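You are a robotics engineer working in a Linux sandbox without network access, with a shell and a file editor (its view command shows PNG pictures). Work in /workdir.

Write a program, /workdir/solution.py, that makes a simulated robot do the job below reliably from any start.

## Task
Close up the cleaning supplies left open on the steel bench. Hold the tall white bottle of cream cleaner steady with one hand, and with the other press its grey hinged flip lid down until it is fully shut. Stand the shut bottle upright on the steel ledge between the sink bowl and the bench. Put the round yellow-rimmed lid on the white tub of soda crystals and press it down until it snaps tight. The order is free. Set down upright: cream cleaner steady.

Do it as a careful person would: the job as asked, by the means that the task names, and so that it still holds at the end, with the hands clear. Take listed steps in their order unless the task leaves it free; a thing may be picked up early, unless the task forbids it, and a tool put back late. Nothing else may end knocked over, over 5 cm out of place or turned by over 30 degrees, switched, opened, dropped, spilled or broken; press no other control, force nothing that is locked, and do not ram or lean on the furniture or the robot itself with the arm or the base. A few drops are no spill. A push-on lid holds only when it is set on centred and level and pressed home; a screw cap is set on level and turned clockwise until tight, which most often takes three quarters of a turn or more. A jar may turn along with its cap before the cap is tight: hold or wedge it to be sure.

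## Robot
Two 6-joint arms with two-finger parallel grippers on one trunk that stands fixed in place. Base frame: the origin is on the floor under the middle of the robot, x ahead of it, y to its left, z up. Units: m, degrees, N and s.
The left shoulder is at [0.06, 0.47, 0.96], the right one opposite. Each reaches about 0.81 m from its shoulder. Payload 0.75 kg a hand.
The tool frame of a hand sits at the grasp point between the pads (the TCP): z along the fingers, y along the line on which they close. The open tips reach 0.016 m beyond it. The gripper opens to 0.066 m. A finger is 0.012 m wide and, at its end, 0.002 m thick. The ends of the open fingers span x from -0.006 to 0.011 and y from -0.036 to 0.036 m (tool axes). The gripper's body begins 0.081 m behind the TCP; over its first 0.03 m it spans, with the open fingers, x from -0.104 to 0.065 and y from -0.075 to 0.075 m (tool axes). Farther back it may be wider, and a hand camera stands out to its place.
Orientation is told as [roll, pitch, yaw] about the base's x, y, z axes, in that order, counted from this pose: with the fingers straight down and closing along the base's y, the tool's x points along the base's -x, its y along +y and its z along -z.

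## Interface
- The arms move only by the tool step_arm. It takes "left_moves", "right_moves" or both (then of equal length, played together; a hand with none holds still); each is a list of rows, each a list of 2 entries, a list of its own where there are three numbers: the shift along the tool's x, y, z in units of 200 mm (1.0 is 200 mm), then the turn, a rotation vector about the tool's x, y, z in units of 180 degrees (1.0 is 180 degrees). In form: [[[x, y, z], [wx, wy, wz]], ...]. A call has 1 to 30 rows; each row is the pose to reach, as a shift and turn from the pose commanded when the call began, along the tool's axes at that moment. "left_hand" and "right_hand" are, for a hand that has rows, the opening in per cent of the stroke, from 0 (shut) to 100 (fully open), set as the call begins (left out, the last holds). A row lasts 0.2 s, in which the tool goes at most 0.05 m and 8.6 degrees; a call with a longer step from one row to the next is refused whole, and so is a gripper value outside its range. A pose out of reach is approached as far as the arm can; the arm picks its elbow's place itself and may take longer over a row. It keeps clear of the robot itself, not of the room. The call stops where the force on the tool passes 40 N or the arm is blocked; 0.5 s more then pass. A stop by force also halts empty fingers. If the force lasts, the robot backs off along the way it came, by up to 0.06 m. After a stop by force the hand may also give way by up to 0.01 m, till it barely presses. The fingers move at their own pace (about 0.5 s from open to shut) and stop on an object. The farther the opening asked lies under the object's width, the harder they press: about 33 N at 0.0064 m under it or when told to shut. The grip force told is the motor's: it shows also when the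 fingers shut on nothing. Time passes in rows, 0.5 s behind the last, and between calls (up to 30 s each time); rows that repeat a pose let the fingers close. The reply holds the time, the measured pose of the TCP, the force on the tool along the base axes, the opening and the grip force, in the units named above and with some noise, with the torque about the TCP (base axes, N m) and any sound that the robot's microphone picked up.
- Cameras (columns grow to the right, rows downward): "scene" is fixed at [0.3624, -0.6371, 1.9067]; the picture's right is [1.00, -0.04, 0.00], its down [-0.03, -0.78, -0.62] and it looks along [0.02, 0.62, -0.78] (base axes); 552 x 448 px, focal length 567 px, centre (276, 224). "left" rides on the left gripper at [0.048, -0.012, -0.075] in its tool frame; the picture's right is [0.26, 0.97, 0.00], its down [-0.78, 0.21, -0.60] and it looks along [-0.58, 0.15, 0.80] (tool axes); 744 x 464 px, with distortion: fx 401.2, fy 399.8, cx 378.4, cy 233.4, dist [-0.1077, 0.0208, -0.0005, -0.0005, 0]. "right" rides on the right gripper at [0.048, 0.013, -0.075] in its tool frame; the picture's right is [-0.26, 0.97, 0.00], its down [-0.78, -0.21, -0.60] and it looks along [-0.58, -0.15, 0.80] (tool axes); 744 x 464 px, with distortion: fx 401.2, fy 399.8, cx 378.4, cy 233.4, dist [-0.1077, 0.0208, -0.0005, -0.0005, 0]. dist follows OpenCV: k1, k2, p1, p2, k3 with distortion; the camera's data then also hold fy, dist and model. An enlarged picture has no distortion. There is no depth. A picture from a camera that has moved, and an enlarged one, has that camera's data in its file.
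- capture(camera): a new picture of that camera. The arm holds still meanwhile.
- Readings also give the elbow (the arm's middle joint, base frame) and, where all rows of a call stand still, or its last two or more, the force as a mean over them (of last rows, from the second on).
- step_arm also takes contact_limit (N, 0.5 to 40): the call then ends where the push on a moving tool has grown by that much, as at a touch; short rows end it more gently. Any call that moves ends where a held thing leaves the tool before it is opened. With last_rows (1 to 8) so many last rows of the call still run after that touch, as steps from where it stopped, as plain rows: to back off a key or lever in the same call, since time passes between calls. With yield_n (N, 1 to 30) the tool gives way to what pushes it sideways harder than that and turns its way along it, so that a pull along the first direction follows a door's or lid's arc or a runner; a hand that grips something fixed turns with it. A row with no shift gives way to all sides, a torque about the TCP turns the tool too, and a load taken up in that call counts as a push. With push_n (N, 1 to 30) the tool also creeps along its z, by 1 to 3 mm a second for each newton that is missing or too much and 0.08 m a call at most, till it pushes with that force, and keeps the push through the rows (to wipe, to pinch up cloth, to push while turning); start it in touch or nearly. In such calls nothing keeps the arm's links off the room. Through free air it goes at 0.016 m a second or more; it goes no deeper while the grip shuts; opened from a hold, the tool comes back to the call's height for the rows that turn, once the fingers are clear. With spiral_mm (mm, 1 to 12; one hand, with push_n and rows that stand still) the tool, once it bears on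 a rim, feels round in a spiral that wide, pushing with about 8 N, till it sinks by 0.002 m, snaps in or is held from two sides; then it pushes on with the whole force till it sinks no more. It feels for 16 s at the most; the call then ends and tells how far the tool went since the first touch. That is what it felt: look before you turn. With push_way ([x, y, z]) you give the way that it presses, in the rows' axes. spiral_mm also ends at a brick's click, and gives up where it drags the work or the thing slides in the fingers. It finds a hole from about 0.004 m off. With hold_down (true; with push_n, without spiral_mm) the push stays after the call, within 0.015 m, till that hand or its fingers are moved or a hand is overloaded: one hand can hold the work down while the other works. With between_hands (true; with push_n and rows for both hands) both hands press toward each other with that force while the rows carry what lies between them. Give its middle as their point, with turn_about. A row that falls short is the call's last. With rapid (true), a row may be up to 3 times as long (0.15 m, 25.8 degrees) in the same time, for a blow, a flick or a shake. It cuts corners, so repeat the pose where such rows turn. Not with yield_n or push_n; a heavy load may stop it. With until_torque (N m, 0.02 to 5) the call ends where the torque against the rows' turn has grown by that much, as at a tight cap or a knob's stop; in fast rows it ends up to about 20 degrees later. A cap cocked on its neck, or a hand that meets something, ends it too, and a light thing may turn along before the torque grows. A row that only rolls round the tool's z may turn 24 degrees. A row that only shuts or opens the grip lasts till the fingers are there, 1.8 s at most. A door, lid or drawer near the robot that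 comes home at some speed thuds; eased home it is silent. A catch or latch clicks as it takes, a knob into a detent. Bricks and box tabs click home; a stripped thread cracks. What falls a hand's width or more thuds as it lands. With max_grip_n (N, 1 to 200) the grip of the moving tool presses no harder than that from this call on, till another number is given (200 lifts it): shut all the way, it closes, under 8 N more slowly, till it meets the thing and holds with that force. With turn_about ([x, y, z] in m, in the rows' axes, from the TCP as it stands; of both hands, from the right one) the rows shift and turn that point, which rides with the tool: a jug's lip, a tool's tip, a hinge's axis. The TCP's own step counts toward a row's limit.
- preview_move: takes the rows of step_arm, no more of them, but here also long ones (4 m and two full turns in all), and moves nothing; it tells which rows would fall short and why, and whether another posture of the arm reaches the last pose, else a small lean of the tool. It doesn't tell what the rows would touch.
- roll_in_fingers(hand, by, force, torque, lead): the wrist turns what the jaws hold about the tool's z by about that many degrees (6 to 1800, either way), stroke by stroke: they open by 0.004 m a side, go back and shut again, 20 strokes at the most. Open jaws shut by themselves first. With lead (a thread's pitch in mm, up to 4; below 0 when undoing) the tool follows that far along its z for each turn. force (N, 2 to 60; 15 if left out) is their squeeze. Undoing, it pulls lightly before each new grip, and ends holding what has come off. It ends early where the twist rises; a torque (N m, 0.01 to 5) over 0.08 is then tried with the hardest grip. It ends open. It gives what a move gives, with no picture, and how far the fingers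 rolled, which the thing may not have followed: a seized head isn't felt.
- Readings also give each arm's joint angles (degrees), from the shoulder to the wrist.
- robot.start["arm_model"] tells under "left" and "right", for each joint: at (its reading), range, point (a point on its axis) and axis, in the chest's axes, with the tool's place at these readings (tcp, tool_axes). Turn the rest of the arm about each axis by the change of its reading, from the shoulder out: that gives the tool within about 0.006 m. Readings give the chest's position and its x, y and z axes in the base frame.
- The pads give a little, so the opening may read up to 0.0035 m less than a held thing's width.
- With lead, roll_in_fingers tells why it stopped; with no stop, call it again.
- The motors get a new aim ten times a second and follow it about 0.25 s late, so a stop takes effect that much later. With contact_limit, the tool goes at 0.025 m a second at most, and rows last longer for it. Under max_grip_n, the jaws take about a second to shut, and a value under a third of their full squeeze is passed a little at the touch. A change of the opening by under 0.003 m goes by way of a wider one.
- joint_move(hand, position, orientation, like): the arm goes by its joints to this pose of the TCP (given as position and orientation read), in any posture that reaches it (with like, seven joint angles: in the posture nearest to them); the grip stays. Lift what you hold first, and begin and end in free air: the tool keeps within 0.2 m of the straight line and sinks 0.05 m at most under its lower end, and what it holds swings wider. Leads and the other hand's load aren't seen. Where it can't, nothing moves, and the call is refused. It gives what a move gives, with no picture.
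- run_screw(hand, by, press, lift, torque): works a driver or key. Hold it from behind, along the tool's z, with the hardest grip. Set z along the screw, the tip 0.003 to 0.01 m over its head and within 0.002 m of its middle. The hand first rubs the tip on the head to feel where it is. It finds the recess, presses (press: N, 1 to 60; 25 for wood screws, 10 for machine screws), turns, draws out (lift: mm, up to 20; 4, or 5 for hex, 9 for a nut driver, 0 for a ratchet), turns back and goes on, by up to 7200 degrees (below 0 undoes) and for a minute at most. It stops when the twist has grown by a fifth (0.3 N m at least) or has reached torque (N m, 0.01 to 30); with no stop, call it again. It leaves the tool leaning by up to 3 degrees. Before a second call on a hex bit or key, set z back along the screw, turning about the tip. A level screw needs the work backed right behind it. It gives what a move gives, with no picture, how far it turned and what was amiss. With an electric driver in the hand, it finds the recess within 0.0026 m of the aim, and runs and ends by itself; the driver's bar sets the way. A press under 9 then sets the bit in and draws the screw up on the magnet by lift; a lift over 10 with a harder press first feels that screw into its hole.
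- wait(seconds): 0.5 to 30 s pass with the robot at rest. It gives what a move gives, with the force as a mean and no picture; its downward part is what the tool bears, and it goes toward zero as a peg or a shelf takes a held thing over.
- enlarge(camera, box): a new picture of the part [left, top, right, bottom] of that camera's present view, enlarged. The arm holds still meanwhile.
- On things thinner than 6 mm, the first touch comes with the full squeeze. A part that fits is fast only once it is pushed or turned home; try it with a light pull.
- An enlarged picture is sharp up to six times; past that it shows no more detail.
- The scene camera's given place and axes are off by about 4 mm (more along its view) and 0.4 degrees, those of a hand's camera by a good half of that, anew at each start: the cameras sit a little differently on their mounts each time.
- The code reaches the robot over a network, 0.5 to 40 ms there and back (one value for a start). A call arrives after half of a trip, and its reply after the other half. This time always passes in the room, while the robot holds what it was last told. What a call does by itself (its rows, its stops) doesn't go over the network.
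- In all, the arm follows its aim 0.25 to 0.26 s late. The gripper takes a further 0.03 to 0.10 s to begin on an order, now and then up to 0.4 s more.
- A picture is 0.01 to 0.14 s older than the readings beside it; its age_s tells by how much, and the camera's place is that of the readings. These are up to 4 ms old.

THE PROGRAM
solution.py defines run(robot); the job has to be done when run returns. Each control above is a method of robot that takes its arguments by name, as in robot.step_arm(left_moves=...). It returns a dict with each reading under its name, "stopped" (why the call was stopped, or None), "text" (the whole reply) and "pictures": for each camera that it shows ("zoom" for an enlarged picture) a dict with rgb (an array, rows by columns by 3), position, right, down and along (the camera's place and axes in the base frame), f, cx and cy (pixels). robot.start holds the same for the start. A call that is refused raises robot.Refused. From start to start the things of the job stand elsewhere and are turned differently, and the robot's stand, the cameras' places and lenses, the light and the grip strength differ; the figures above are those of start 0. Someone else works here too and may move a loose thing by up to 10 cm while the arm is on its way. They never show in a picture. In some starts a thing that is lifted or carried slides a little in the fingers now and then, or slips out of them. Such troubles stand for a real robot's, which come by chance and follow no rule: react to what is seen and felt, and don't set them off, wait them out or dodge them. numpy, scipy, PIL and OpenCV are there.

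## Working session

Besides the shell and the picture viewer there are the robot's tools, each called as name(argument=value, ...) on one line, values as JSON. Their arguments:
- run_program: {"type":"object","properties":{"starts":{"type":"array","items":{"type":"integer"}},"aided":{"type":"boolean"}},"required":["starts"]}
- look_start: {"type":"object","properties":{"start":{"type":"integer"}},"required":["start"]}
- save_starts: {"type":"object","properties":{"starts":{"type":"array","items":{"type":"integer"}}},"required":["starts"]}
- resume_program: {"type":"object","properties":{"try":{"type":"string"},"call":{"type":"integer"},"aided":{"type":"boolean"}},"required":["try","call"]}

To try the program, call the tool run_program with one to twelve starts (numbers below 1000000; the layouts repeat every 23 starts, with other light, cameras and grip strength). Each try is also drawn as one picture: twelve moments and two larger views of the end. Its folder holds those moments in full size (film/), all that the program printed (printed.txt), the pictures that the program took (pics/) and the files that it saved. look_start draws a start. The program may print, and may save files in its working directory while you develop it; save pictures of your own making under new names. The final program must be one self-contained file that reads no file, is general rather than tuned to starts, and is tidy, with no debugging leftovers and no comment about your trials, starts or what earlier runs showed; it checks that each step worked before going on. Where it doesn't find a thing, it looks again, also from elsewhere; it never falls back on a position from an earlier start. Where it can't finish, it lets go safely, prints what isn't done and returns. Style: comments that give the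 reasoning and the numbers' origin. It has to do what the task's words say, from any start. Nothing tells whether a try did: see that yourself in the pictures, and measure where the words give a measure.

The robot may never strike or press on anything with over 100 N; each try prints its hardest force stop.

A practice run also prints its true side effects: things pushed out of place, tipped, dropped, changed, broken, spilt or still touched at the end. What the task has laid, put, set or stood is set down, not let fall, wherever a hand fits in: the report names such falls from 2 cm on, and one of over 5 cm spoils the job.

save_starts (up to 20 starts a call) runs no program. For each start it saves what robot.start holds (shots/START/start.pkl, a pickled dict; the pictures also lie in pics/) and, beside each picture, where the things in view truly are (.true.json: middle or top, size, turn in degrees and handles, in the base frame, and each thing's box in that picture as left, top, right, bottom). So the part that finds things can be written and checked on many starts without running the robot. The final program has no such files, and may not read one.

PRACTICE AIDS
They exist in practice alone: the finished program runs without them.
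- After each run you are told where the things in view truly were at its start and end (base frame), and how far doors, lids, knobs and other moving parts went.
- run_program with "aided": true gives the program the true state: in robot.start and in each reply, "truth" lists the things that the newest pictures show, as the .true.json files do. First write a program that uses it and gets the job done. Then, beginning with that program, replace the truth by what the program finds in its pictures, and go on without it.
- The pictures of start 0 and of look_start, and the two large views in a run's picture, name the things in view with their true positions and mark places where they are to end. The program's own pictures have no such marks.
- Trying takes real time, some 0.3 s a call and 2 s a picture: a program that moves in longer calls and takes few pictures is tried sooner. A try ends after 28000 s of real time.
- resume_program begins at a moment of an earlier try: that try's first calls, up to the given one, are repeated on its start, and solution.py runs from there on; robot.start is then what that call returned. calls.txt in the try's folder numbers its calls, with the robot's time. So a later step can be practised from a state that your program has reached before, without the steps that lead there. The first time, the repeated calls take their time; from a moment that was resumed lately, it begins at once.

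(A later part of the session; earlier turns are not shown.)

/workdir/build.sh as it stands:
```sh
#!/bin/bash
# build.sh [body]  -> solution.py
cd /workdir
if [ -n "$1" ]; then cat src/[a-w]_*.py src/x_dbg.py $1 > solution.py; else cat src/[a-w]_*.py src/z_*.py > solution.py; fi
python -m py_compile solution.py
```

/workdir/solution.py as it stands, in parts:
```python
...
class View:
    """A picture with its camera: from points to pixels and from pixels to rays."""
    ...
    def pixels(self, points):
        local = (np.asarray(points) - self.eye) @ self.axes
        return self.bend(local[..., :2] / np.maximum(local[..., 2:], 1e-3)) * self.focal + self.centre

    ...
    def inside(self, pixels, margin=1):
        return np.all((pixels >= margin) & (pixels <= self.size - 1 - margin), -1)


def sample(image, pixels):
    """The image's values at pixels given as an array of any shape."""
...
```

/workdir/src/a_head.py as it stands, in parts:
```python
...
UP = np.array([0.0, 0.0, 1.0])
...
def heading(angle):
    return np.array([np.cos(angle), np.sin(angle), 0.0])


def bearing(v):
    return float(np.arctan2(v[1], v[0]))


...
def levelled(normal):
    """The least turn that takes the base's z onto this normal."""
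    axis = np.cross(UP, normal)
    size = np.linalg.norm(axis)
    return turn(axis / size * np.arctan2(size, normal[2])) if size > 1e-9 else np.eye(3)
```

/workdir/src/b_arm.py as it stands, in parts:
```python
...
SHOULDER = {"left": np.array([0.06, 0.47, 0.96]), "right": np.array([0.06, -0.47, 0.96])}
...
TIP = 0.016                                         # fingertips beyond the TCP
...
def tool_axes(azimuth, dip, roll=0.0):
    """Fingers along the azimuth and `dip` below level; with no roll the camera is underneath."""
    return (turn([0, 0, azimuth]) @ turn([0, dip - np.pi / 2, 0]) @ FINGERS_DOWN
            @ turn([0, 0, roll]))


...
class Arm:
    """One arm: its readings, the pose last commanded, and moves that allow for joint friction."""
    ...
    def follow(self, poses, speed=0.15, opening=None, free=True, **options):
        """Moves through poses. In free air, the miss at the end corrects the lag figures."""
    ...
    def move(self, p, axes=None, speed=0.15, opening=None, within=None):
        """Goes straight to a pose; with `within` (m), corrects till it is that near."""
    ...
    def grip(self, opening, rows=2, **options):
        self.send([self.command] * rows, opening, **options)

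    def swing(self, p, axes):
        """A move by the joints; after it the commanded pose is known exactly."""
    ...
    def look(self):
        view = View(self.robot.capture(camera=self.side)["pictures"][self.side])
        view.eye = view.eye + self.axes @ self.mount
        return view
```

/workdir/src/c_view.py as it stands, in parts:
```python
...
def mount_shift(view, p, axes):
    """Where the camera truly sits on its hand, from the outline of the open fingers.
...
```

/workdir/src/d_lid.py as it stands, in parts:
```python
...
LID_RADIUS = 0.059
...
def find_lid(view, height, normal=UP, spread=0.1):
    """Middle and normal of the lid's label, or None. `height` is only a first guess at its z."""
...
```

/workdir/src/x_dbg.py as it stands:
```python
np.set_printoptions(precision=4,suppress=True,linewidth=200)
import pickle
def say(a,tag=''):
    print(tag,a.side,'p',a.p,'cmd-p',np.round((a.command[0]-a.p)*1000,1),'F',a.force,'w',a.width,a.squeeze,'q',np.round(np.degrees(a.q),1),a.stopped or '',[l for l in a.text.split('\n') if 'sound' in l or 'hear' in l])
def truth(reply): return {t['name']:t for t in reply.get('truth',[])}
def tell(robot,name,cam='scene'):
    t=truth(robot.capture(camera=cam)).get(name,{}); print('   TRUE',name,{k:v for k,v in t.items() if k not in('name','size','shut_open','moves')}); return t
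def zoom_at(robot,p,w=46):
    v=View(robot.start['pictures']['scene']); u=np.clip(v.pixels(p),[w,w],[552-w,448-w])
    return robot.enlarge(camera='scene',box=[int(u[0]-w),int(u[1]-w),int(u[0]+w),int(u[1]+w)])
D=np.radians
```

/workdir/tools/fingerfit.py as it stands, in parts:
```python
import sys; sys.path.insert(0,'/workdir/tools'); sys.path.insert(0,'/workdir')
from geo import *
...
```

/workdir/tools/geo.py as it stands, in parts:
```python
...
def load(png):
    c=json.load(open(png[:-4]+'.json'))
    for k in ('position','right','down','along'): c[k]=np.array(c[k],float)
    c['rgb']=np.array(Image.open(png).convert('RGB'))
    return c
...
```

View /workdir/view/a.png

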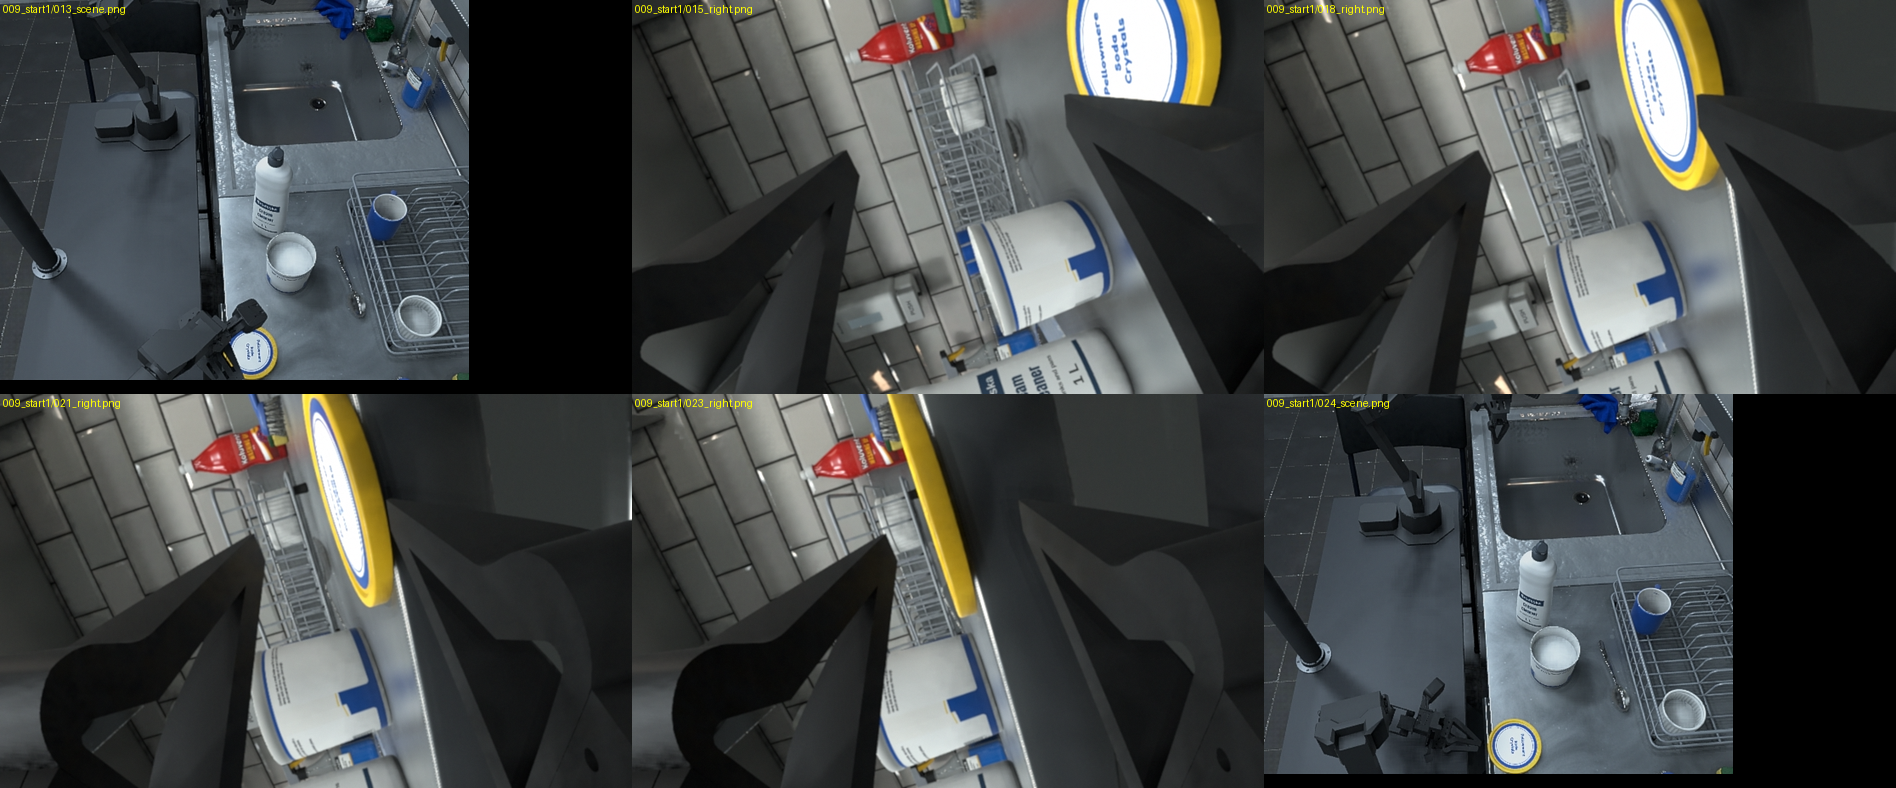

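```bash
cd /workdir; cat > /tmp/body.py <<'E'
def run(robot):
    T=truth(robot.start); L=np.array(T['lid']['centre']); edge=L[0]-0.125
    a=Arm(robot,'right')
    az=bearing(L-SHOULDER['right']); u=heading(az)
    a.swing(L-0.08*u+[0,0,0.1],tool_axes(az,D(90)))
    v=a.look(); a.mount=mount_shift(v,a.p,a.axes); print('mount',a.mount)
    c,n,k=find_lid(a.look(),0.895); print(c,n,k)
    R=tool_axes(az,D(80))
    def tcp(p): return p-TIP*R[:,2]-0.0033*R[:,0]
    top=np.array([c[0],c[1],0.898])
    a.move(tcp(top+0.025*UP),R,opening=0.0)
    a.move(tcp(top+0.006*UP),R,speed=0.03,within=0.002)
    a.follow([(tcp(top-0.008*UP),R)],0.02,free=False); say(a,'press')
    goal=top.copy(); goal[0]+=edge+0.059-0.032-L[0]
    a.follow([(tcp(goal-0.008*UP),R)],0.05,free=False); say(a,'drag'); tell(robot,'lid')
    a.follow([(a.p+0.04*UP,R)],0.05)
    a.move(goal-0.08*u+[0,0,0.1],tool_axes(az,D(90)),opening=0.066)
    c,n,k=find_lid(a.look(),0.895); print(c,n,k); tell(robot,'lid')
    R=tool_axes(D(-15),D(18),D(-90)); f=heading(D(-15))
    a.move(c-0.10*f+0.12*UP,R); say(a,'turned')
    a.move(c-0.095*f+0.04*UP,R); say(a,'turned'); c,n,k=find_lid(a.look(),0.895); print(c,n,k)
    G=levelled(n); R=G@R; f=G@f
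    pinch=c-0.0025*n-(LID_RADIUS-0.014)*f
    a.move(tcp(pinch-0.03*f+0.015*n),R,opening=0.036); say(a,'low'); print(find_lid(a.look(),0.895,n))
    a.move(tcp(pinch-0.03*f),R,within=0.002); say(a,'low')
    a.move(tcp(pinch),R,speed=0.04,within=0.001); say(a,'in'); a.look(); tell(robot,'lid')
    a.grip(0,5); say(a,'shut'); a.look(); tell(robot,'lid'); zoom_at(robot,c,60)
    a.follow([(a.p+0.02*n,R)],0.03); say(a,'lift'); a.look(); tell(robot,'lid')
    a.follow([(a.p+0.03*n,R)],0.03); say(a,'lift'); tell(robot,'lid')
    R=G@tool_axes(D(-15),D(0),D(-90))
    a.move(a.p+0.03*n+0.05*f,R,speed=0.06); say(a,'level'); a.look(); tell(robot,'lid'); zoom_at(robot,a.p+0.05*f,60)
E
./build.sh /tmp/body.py
```

```text
(no output)
```

run_program(starts=[1], aided=true)

```text
start 1: the program crashed; ended at 25 s after 22 calls; force stops 1, the hardest at 40 N; side effects: none; picture: runs/010_start1/film.png
truly, at the start (base frame, m): cream cleaner bottle middle [0.36, 0.032, 1.036], turned 147.0 degrees; cream cleaner flip lid middle [0.361, 0.02, 1.193], turned to 50.0 degrees (shut 0.0, open 165.0); sink ledge top [0.59, 0.245, 0.88], turned -90.0 degrees; soda crystals tub middle [0.389, -0.103, 0.942], turned 105.0 degrees; lid middle [0.37, -0.28, 0.893], turned -90.0 degrees; dish brush middle [0.578, -0.48, 0.908], turned 86.0 degrees; teaspoon middle [0.53, -0.585, 0.895], turned -88.0 degrees
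truly, at the end (base frame, m): cream cleaner bottle middle [0.36, 0.032, 1.036], turned 147.0 degrees; cream cleaner flip lid middle [0.361, 0.02, 1.193], turned to 50.0 degrees (shut 0.0, open 165.0); sink ledge top [0.59, 0.245, 0.88], turned -90.0 degrees; soda crystals tub middle [0.389, -0.103, 0.942], turned 105.0 degrees; lid middle [0.283, -0.276, 0.893], turned -91.0 degrees; spoon middle [0.53, -0.13, 0.897], turned -86.0 degrees; dish brush middle [0.578, -0.48, 0.908], turned 86.0 degrees; ramekin middle [0.645, -0.25, 0.935], turned -90.0 degrees
truly, parts that move: cream cleaner flip lid turns from 0 (shut) to 165 (open) degrees: 50 at the start, 50 to 50 on the way, 50 at the end; glasswasher start button slides from 0 (shut) to 2 (open) mm: -0 at the start, -0 to -0 on the way, -0 at the end
mount [ 0.001  -0.0015 -0.0006]
[ 0.375  -0.2846  0.8914] [-0.0082  0.0371  0.9993] 240
press right p [ 0.3773 -0.284   0.914 ] cmd-p [-1.2 -1.  -8.7] F [ 2.   2.  25.7] w 0.0 26.0 q [ 30.3   1.9 117.6   0.1  49.7  -1. ]  []
drag right p [ 0.2845 -0.2819  0.9149] cmd-p [-6.1 -0.8 -0.5] F [13.2  6.6  9.5] w 0.0 25.9 q [ 41.4 -12.1 133.4  -2.9  46.9  11.7]  []
   TRUE lid {'centre': [0.284, -0.276, 0.893], 'yaw': -92.0, 'tilt': 0, 'foot_top_z': [0.888, 0.898]}
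[ 0.2902 -0.2813  0.8921] [-0.0153  0.0343  0.9993] 240
   TRUE lid {'centre': [0.283, -0.276, 0.893], 'yaw': -91.0, 'tilt': 0, 'foot_top_z': [0.888, 0.897]}
turned right p [ 0.192  -0.2539  1.0108] cmd-p [ 0.3 -1.   1.2] F [0.7 3.2 5. ] w 0.0661 0.0 q [100.9  -4.1 133.4 -59.4  97.   45.3]  []
turned right p [ 0.1984 -0.256   0.9335] cmd-p [ 1.9 -1.6 -1.5] F [-3.7  4.2  6.9] w 0.0661 0.1 q [ 99.8   8.8 138.5 -59.9  87.5  60.5]  []
[ 0.2904 -0.2648  0.9024] [-0.0252 -0.0117  0.9996] 183
low right p [ 0.2028 -0.2381  0.9176] cmd-p [1.8 5.  0.5] F [ -0.9 -11.7   5.5] w 0.0363 0.0 q [ 98.5  14.4 135.5 -61.8  86.2  63.8]  []
(array([ 0.2952, -0.2634,  0.9012]), array([-0.0269, -0.0169,  0.9995]), 83)
low right p [ 0.2046 -0.239   0.903 ] cmd-p [ 2.4 -1.6 -1.2] F [-2.4  4.3  6. ] w 0.0363 0.2 q [ 98.2  17.6 135.6 -62.3  85.   66.5]  []
Traceback (most recent call last):
  File "solution.py", line 445, in run
    a.move(tcp(pinch),R,speed=0.04,within=0.001); say(a,'in'); a.look(); tell(robot,'lid')
    ~~~~~~^^^^^^^^^^^^^^^^^^^^^^^^^^^^^^^^^^^^^^
  File "solution.py", line 204, in move
    raise Trouble(f"the {self.side} arm was stopped: {self.stopped}")
<run_path>.Trouble: the right arm was stopped: stopped in row 1 (right hand): the force on the tool passed its limit at 40 N (the readings are from after the stop); the commanded pose is now the measured one
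```

```bash
cd /workdir; ls runs/010_start1/pics/*.png | xargs -n1 basename | tr '\n' ' '; cat runs/010_start1/calls.txt | tail -8; cat > /tmp/a.py <<'E'
import sys; sys.path.insert(0,'/workdir'); sys.path.insert(0,'/workdir/tools')
from solution import *
import geo
from PIL import Image
ims=[]
for n,true in (('002',(0.37,-.28)),('012',(0.283,-.276))):
    v=View(geo.load(f'/workdir/runs/010_start1/pics/{n}_right.png')); c,nn,k=find_lid(v,0.895); G=levelled(nn)
    X,Y=np.meshgrid(np.arange(0.1,-0.2,-0.0005),np.arange(0.15,-0.15,-0.0005),indexing='ij')
    P=c+np.stack([X,Y,np.full_like(X,-0.0075)],-1)@G.T
    px=v.pixels(P); im=(sample(v.rgb,px)*v.inside(px)[...,None]).astype(np.uint8)
    for x in np.arange(-.18,.1,.02): cv2.line(im,(0,int((.1-x)/.0005)),(10,int((.1-x)/.0005)),(255,0,0)); cv2.putText(im,'%.3f'%(x+true[0]),(12,int((.1-x)/.0005)+4),0,.4,(255,255,0))
    ims.append(im)
ims.append(cv2.resize(np.array(Image.open('runs/010_start1/film/11_25s.png').convert('RGB')),(740,600)))
Image.fromarray(np.hstack(ims)).save('view/a.png')
E
ls runs/010_start1/film | tail -1; python /tmp/a.py
```

```text
000_left.png 000_right.png 000_scene.png 002_right.png 003_right.png 009_scene.png 012_right.png 013_scene.png 017_right.png 019_right.png 15 19.3 s capture
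16 20.1 s step_arm
17 20.2 s capture
18 21.0 s step_arm
19 22.7 s step_arm
20 23.4 s step_arm
21 24.2 s step_arm
22 25.3 s step_arm
11_25s.pngTraceback (most recent call last):
  File "/tmp/a.py", line 14, in <module>
    Image.fromarray(np.hstack(ims)).save('view/a.png')
                    ~~~~~~~~~^^^^^
    return _nx.concatenate(arrs, 1, dtype=dtype, casting=casting)
           ~~~~~~~~~~~~~~~^^^^^^^^^^^^^^^^^^^^^^^^^^^^^^^^^^^^^^^
ValueError: all the input array dimensions except for the concatenation axis must match exactly, but along dimension 0, the array at index 0 has size 601 and the array at index 2 has size 600
```

View /workdir/view/a.png

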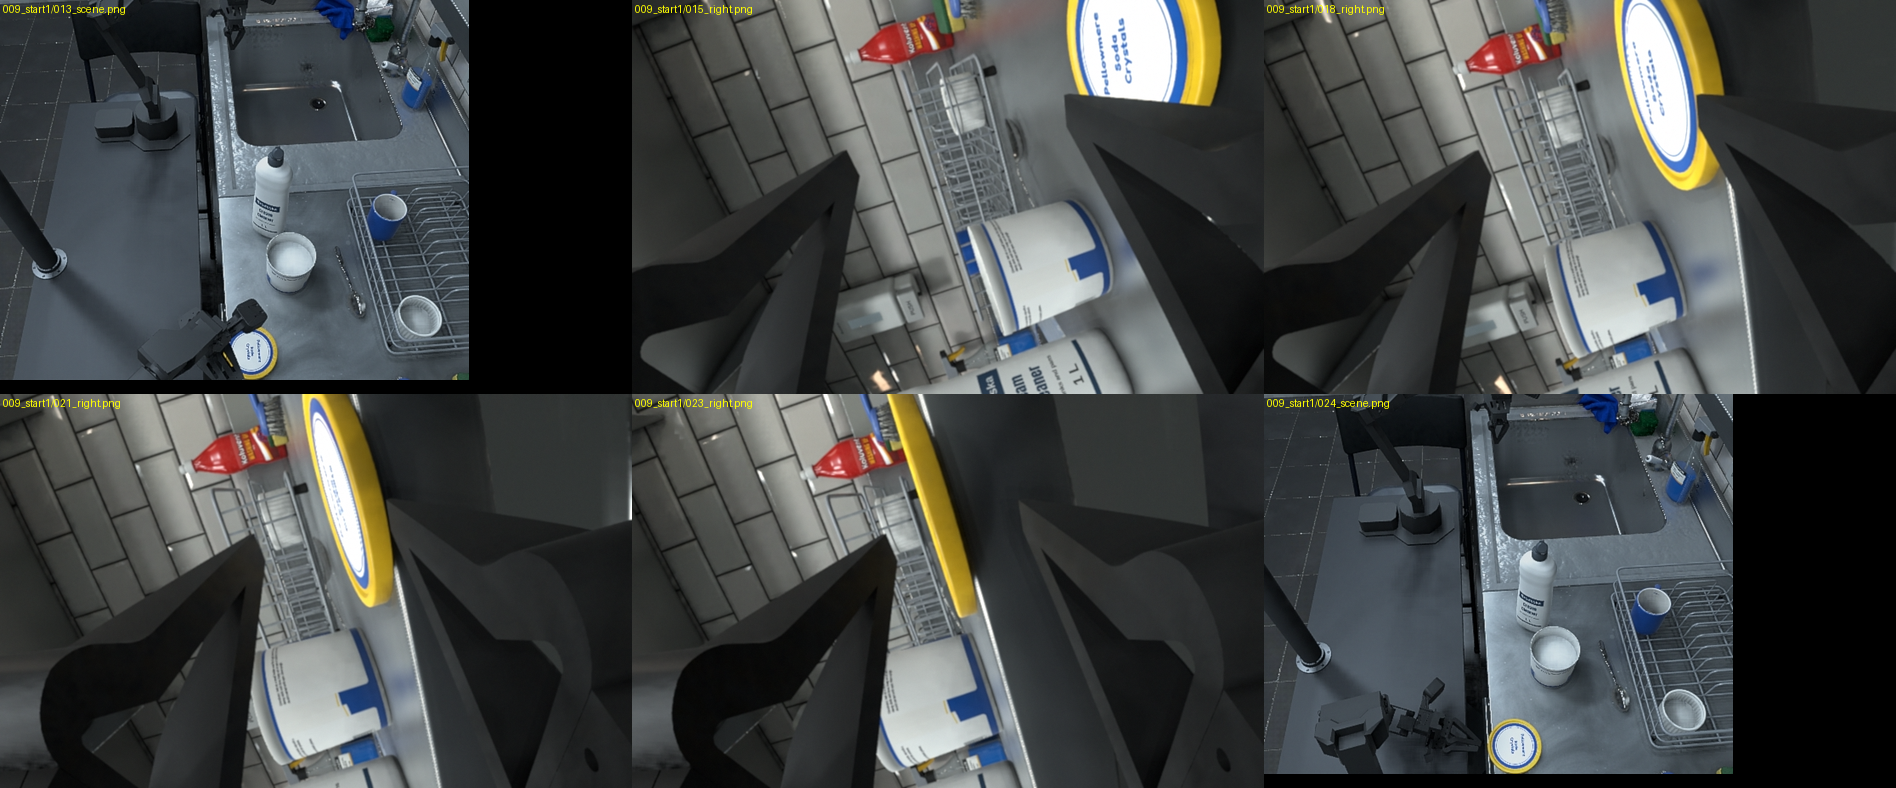

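```bash
cd /workdir; sed -i 's/(740,600)/(740,601)/' /tmp/a.py; python /tmp/a.py
```

```text
(no output)
```

View /workdir/view/a.png

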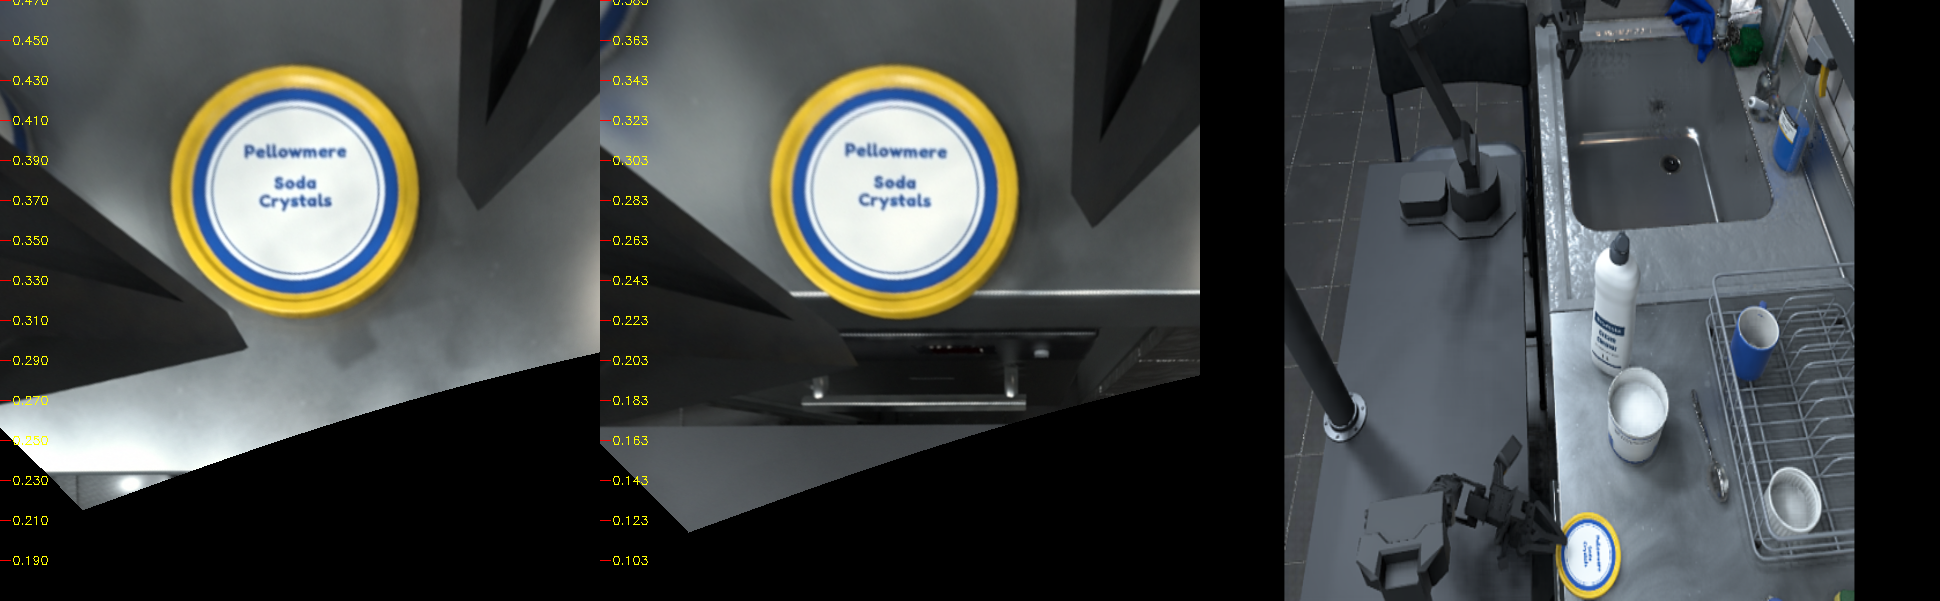

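```bash
cd /workdir; sed -i 's/edge=L\[0\]-0.125/edge=L[0]-0.135/; s/goal\[0\]+=edge+0.059-0.032-L\[0\]/goal[0]+=edge+0.059-0.032-L[0]-0.010/; s/speed=0.04,within=0.001); say(a,.in.)/speed=0.04); say(a,"in")/' /tmp/body.py; ./build.sh /tmp/body.py
```

```text
(no output)
```

run_program(starts=[1], aided=true)

```text
start 1: the program ran to its end; ended at 37 s after 35 calls; force stops 0; side effects: tub with lid/cap is still touched; picture: runs/011_start1/film.png
truly, at the start (base frame, m): cream cleaner bottle middle [0.36, 0.032, 1.036], turned 147.0 degrees; cream cleaner flip lid middle [0.361, 0.02, 1.193], turned to 50.0 degrees (shut 0.0, open 165.0); sink ledge top [0.59, 0.245, 0.88], turned -90.0 degrees; soda crystals tub middle [0.389, -0.103, 0.942], turned 105.0 degrees; lid middle [0.37, -0.28, 0.893], turned -90.0 degrees; dish brush middle [0.578, -0.48, 0.908], turned 86.0 degrees; teaspoon middle [0.53, -0.585, 0.895], turned -88.0 degrees
truly, at the end (base frame, m): cream cleaner bottle middle [0.36, 0.032, 1.036], turned 147.0 degrees; cream cleaner flip lid middle [0.361, 0.02, 1.193], turned to 50.0 degrees (shut 0.0, open 165.0); sink ledge top [0.59, 0.245, 0.88], turned -90.0 degrees; soda crystals tub middle [0.389, -0.103, 0.942], turned 105.0 degrees; lid middle [0.336, -0.296, 0.978], turned -92.0 degrees; spoon middle [0.53, -0.13, 0.897], turned -86.0 degrees; dish brush middle [0.578, -0.48, 0.908], turned 86.0 degrees; ramekin middle [0.645, -0.25, 0.935], turned -90.0 degrees
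truly, parts that move: cream cleaner flip lid turns from 0 (shut) to 165 (open) degrees: 50 at the start, 50 to 50 on the way, 50 at the end; glasswasher start button slides from 0 (shut) to 2 (open) mm: -0 at the start, -0 to -0 on the way, -0 at the end
0015 -0.0006]
[ 0.3751 -0.2847  0.8913] [-0.0088  0.0374  0.9993] 240
press right p [ 0.378  -0.2852  0.914 ] cmd-p [-2.1 -0.9 -8.4] F [ 0.6  1.7 27.1] w 0.0 25.9 q [ 30.1   1.9 117.6   0.1  49.8  -1.4]  []
drag right p [ 0.2618 -0.2824  0.9151] cmd-p [-4.3 -1.2 -0.2] F [13.7  9.7  5.1] w 0.0 26.0 q [ 44.8 -15.3 136.3  -3.6  47.4  15.4]  []
   TRUE lid {'centre': [0.284, -0.277, 0.893], 'yaw': -91.0, 'tilt': 0, 'foot_top_z': [0.888, 0.898]}
[ 0.2912 -0.2818  0.8928] [-0.0182  0.0322  0.9993] 240
   TRUE lid {'centre': [0.283, -0.277, 0.893], 'yaw': -91.0, 'tilt': 0, 'foot_top_z': [0.888, 0.897]}
turned right p [ 0.1947 -0.257   1.0112] cmd-p [0.3 0.1 1.3] F [0.7 2.8 5.8] w 0.0662 0.1 q [100.2  -4.6 133.7 -59.3  96.9  44.9]  []
turned right p [ 0.1992 -0.2557  0.9321] cmd-p [ 1.6 -1.1  0.7] F [-3.   4.5  6. ] w 0.0662 0.1 q [ 99.6   9.2 138.5 -60.2  87.4  60.8]  []
[ 0.29   -0.2654  0.9026] [-0.0247 -0.0113  0.9996] 177
low right p [ 0.203  -0.2365  0.919 ] cmd-p [0.8 3.5 1.8] F [ -0.4 -11.9   5.3] w 0.0358 0.1 q [ 98.5  14.4 135.2 -62.   86.5  63.4]  []
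(array([ 0.2953, -0.2645,  0.9014]), array([-0.0303, -0.0169,  0.9994]), 84)
low right p [ 0.2039 -0.2397  0.9042] cmd-p [ 1.4 -1.6 -0.5] F [-2.1  5.1  6.2] w 0.0358 0.0 q [ 98.4  17.3 135.8 -62.2  85.2  66.3]  []
in right p [ 0.2282 -0.2463  0.901 ] cmd-p [ 5.5 -1.1  6.4] F [-16.2  11.3  -4.8] w 0.0358 0.0 q [ 93.5  16.8 137.8 -66.6  82.3  66.2]  []
   TRUE lid {'centre': [0.283, -0.277, 0.893], 'yaw': -91.0, 'tilt': 0, 'foot_top_z': [0.888, 0.897]}
shut right p [ 0.2252 -0.246   0.8999] cmd-p [ 8.5 -1.4  7.5] F [-24.4   7.   -1.5] w 0.0129 32.9 q [ 94.1  16.4 138.  -66.1  81.7  65.5]  []
   TRUE lid {'centre': [0.281, -0.277, 0.893], 'yaw': -91.0, 'tilt': 1, 'foot_top_z': [0.888, 0.899]}
lift right p [ 0.2259 -0.2464  0.9213] cmd-p [-0.3  3.4  7.3] F [  1.   -4.3 -10.1] w 0.0092 32.6 q [ 94.1  12.8 137.7 -65.9  84.4  63.1]  []
   TRUE lid {'centre': [0.283, -0.277, 0.903], 'yaw': -91.0, 'tilt': 11, 'foot_top_z': [0.885, 0.921]}
lift right p [ 0.2253 -0.2475  0.9491] cmd-p [-0.5  3.1  9.7] F [  1.8  -1.  -11. ] w 0.0082 32.8 q [ 94.1   7.1 137.1 -65.1  86.8  57.4]  []
   TRUE lid {'centre': [0.28, -0.277, 0.923], 'yaw': -92.0, 'tilt': 19, 'foot_top_z': [0.896, 0.951]}
level right p [ 0.2771 -0.2627  0.9829] cmd-p [-0.2 -2.1  1.1] F [-0.9  5.   5.3] w 0.0082 33.3 q [ 84.6  11.8 139.9 -81.8  96.2  63.1]  []
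   TRUE lid {'centre': [0.336, -0.295, 0.978], 'yaw': -92.0, 'tilt': 0, 'foot_top_z': [0.973, 0.983]}
```

```bash
cd /workdir; cat > /tmp/body.py <<'E'
def run(robot):
    T=truth(robot.start); L=np.array(T['lid']['centre']); edge=L[0]-0.135
    a=Arm(robot,'right')
    az=bearing(L-SHOULDER['right']); u=heading(az)
    a.swing(L-0.08*u+[0,0,0.1],tool_axes(az,D(90)))
    v=a.look(); a.mount=mount_shift(v,a.p,a.axes); print('mount',a.mount)
    c,n,k=find_lid(a.look(),0.895); print(c,n,k)
    def tcp(p): return p-TIP*R[:,2]-0.0033*R[:,0]
    top=np.array([c[0],c[1],0.898])
    if L[0]>0.45:
        R=tool_axes(az,D(80))
        a.move(tcp(top+0.025*UP),R,opening=0.0)
        a.move(tcp(top+0.006*UP),R,speed=0.03,within=0.002)
        a.follow([(tcp(top-0.008*UP),R)],0.02,free=False); say(a,'press')
        for d in (0.05,0.07,0.08,0.09,0.10,0.11,0.12):
            a.follow([(tcp(top-0.008*UP-[d,0,0]),R)],0.05,free=False); say(a,'drag'); tell(robot,'lid','right')
    else:
        R=tool_axes(0,D(90))
        a.move(tcp(top+[0.075,0,0.03]),R,opening=0.04)
        a.move(tcp(top+[0.075,0,-0.006]),R,speed=0.03,within=0.001); say(a,'behind'); a.look()
        for d in (0.0,0.05,0.07,0.08,0.09,0.10,0.11):
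            a.follow([(tcp(top+[0.06-d,0,-0.006]),R)],0.05,free=False); say(a,'push'); tell(robot,'lid','right')
E
./build.sh /tmp/body.py
```

```text
(no output)
```

run_program(starts=[0,1], aided=true)

```text
start 0: the program ran to its end; ended at 16 s after 21 calls; force stops 0; side effects: tub with lid/cap is still touched; picture: runs/012_start0/film.png
truly, at the start (base frame, m): cream cleaner bottle middle [0.472, -0.05, 1.036], turned -175.0 degrees; cream cleaner flip lid middle [0.48, -0.059, 1.193], turned to 50.0 degrees (shut 0.0, open 165.0); sink ledge top [0.69, 0.245, 0.88], turned -90.0 degrees; soda crystals tub middle [0.53, -0.15, 0.942], turned -90.0 degrees; lid middle [0.47, -0.28, 0.893], turned -90.0 degrees; teaspoon middle [0.63, -0.585, 0.895], turned -88.0 degrees
truly, at the end (base frame, m): cream cleaner bottle middle [0.472, -0.05, 1.036], turned -175.0 degrees; cream cleaner flip lid middle [0.48, -0.059, 1.193], turned to 50.0 degrees (shut 0.0, open 165.0); sink ledge top [0.69, 0.245, 0.88], turned -90.0 degrees; soda crystals tub middle [0.53, -0.15, 0.942], turned -90.0 degrees; lid middle [0.361, -0.279, 0.893], turned -88.0 degrees; spoon middle [0.63, -0.13, 0.897], turned -86.0 degrees; glasswasher program dial middle [0.363, -0.09, 0.647], turned to 0.0 degrees (shut 0.0, open 240.0); dish brush middle [0.678, -0.48, 0.908], turned 86.0 degrees; ramekin middle [0.745, -0.25, 0.935], turned -90.0 degrees; glasswasher power button middle [0.372, 0.01, 0.641], slid to -0.0 (shut 0.0, open 0.002)
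truly, parts that move: cream cleaner flip lid turns from 0 (shut) to 165 (open) degrees: 50 at the start, 50 to 50 on the way, 50 at the end; glasswasher start button slides from 0 (shut) to 2 (open) mm: -0 at the start, -0 to -0 on the way, -0 at the end; glasswasher program dial turns from 0 (shut) to 240 (open) degrees: 0 at the start, 0 to 0 on the way, 0 at the end; glasswasher power button slides from 0 (shut) to 2 (open) mm: -0 at the start, -0 to -0 on the way, -0 at the end
mount [-0.001  -0.001   0.0029]
[ 0.4679 -0.2784  0.8915] [ 0.038  -0.0414  0.9984] 240
press right p [ 0.4699 -0.2768  0.9145] cmd-p [-1.1 -0.1 -7.6] F [ 4.3  1.6 20.6] w 0.0001 23.3 q [25.3 16.1 97.8 -0.3 55.1  0.3]  []
drag right p [ 0.4244 -0.2779  0.9148] cmd-p [-4.4  1.6  4.1] F [13.8  5.6  5.8] w 0.0001 23.3 q [ 28.3   8.7 108.6  -1.3  50.9   4. ]  []
   TRUE lid {'centre': [0.428, -0.28, 0.893], 'yaw': -89.0, 'tilt': 0, 'foot_top_z': [0.888, 0.897]}
drag right p [ 0.4042 -0.2779  0.9147] cmd-p [-4.6  2.1  3.6] F [14.6  6.3  7.1] w 0.0001 23.8 q [ 29.7   5.7 112.6  -1.3  49.8   5.4]  []
   TRUE lid {'centre': [0.408, -0.279, 0.893], 'yaw': -89.0, 'tilt': 0, 'foot_top_z': [0.888, 0.897]}
drag right p [ 0.3923 -0.2785  0.9148] cmd-p [-4.2  1.   2.8] F [13.6  4.2  5.6] w 0.0001 23.9 q [ 30.7   4.1 114.7  -1.9  49.7   6.9]  []
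   TRUE lid {'centre': [0.397, -0.28, 0.893], 'yaw': -89.0, 'tilt': 0, 'foot_top_z': [0.888, 0.898]}
drag right p [ 0.3844 -0.2775  0.9148] cmd-p [-4.8  1.7  3. ] F [13.3  4.9  5.7] w 0.0001 23.4 q [ 31.5   2.9 116.4  -1.9  49.    7.7]  []
   TRUE lid {'centre': [0.389, -0.279, 0.893], 'yaw': -89.0, 'tilt': 0, 'foot_top_z': [0.888, 0.898]}
drag right p [ 0.3728 -0.2778  0.9148] cmd-p [-5.1  0.8  2.3] F [14.1  5.5  4.7] w 0.0001 23.0 q [ 32.4   1.4 118.2  -2.1  49.1   8.8]  []
   TRUE lid {'centre': [0.379, -0.279, 0.893], 'yaw': -89.0, 'tilt': 0, 'foot_top_z': [0.888, 0.897]}
drag right p [ 0.3642 -0.2772  0.9148] cmd-p [-4.7  1.4  2.4] F [14.6  4.6  8.2] w 0.0001 23.1 q [ 33.3  -0.  120.   -2.2  48.3   9.8]  []
   TRUE lid {'centre': [0.371, -0.278, 0.893], 'yaw': -88.0, 'tilt': 0, 'foot_top_z': [0.888, 0.898]}
drag right p [ 0.3522 -0.2781  0.9146] cmd-p [-4.1  0.5  2. ] F [13.7  5.9  7.8] w 0.0001 23.4 q [ 34.4  -1.6 121.9  -2.7  48.3  11.1]  []
   TRUE lid {'centre': [0.361, -0.279, 0.893], 'yaw': -88.0, 'tilt': 0, 'foot_top_z': [0.888, 0.898]}

start 1: the program ran to its end; ended at 17 s after 23 calls; force stops 0; side effects: none; picture: runs/012_start1/film.png
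truly, at the start (base frame, m): cream cleaner bottle middle [0.36, 0.032, 1.036], turned 147.0 degrees; cream cleaner flip lid middle [0.361, 0.02, 1.193], turned to 50.0 degrees (shut 0.0, open 165.0); sink ledge top [0.59, 0.245, 0.88], turned -90.0 degrees; soda crystals tub middle [0.389, -0.103, 0.942], turned 105.0 degrees; lid middle [0.37, -0.28, 0.893], turned -90.0 degrees; dish brush middle [0.578, -0.48, 0.908], turned 86.0 degrees; teaspoon middle [0.53, -0.585, 0.895], turned -88.0 degrees
truly, at the end (base frame, m): cream cleaner bottle middle [0.36, 0.032, 1.036], turned 147.0 degrees; cream cleaner flip lid middle [0.361, 0.02, 1.193], turned to 50.0 degrees (shut 0.0, open 165.0); sink ledge top [0.59, 0.245, 0.88], turned -90.0 degrees; soda crystals tub middle [0.389, -0.103, 0.942], turned 105.0 degrees; lid middle [0.264, -0.282, 0.893], turned -82.0 degrees; spoon middle [0.53, -0.13, 0.897], turned -86.0 degrees; dish brush middle [0.578, -0.48, 0.908], turned 86.0 degrees; ramekin middle [0.645, -0.25, 0.935], turned -90.0 degrees; mug middle [0.645, 0.01, 0.959], turned 60.0 degrees; sponge middle [0.74, -0.4, 0.904]; dish rack middle [0.725, -0.11, 0.951], turned -90.0 degrees
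truly, parts that move: cream cleaner flip lid turns from 0 (shut) to 165 (open) degrees: 50 at the start, 50 to 50 on the way, 50 at the end
mount [ 0.0009 -0.0017 -0.0006]
[ 0.3752 -0.2847  0.8917] [-0.0089  0.0374  0.9993] 240
behind right p [ 0.4527 -0.2854  0.9069] cmd-p [ 1.2  1.2 17.5] F [19.1  7.3 -0.8] w 0.0401 0.0 q [25.1 19.9 92.7  0.1 67.7 25. ]  []
push right p [ 0.4387 -0.2849  0.9087] cmd-p [ 1.   1.4 16.3] F [18.4  8.6 -0.2] w 0.0401 0.0 q [26.2 17.4 96.2 -0.2 66.4 26.3]  []
   TRUE lid {'centre': [0.37, -0.28, 0.893], 'yaw': -90.0, 'tilt': 0, 'foot_top_z': [0.888, 0.897]}
push right p [ 0.388  -0.2841  0.9101] cmd-p [ 1.2  1.3 13. ] F [16.5  8.5 -1.1] w 0.0401 0.0 q [ 29.6   9.6 107.4  -0.2  62.8  29.7]  []
   TRUE lid {'centre': [0.323, -0.281, 0.893], 'yaw': -85.0, 'tilt': 0, 'foot_top_z': [0.888, 0.898]}
push right p [ 0.3688 -0.284   0.9108] cmd-p [ 0.4  1.2 11.6] F [15.7  8.2 -0.1] w 0.0401 0.0 q [ 31.2   6.6 111.3  -0.2  61.6  31.4]  []
   TRUE lid {'centre': [0.304, -0.281, 0.893], 'yaw': -84.0, 'tilt': 0, 'foot_top_z': [0.888, 0.897]}
push right p [ 0.358  -0.2842  0.9105] cmd-p [ 1.2  1.4 11.5] F [15.7  8.6  0.4] w 0.0401 0.2 q [ 32.    5.1 113.4  -0.2  61.   32.2]  []
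   TRUE lid {'centre': [0.293, -0.282, 0.893], 'yaw': -83.0, 'tilt': 0, 'foot_top_z': [0.888, 0.898]}
push right p [ 0.3482 -0.285   0.911 ] cmd-p [ 0.9  2.1 10.7] F [14.6  7.9 -1.2] w 0.0401 0.0 q [ 32.8   3.6 115.4  -0.1  60.6  32.9]  []
   TRUE lid {'centre': [0.283, -0.282, 0.893], 'yaw': -83.0, 'tilt': 0, 'foot_top_z': [0.888, 0.898]}
push right p [ 0.339  -0.285   0.9108] cmd-p [ 0.1  2.1 10.5] F [14.6  8.1 -0.7] w 0.0401 0.2 q [ 33.6   2.2 117.1  -0.   60.1  33.7]  []
   TRUE lid {'centre': [0.273, -0.282, 0.893], 'yaw': -83.0, 'tilt': 0, 'foot_top_z': [0.888, 0.898]}
push right p [ 0.3294 -0.2844  0.9107] cmd-p [-0.3  1.5 10.3] F [14.   8.8 -0.6] w 0.0401 0.1 q [ 34.6   0.9 118.8  -0.1  59.6  34.8]  []
   TRUE lid {'centre': [0.264, -0.282, 0.893], 'yaw': -82.0, 'tilt': 0, 'foot_top_z': [0.888, 0.898]}
```

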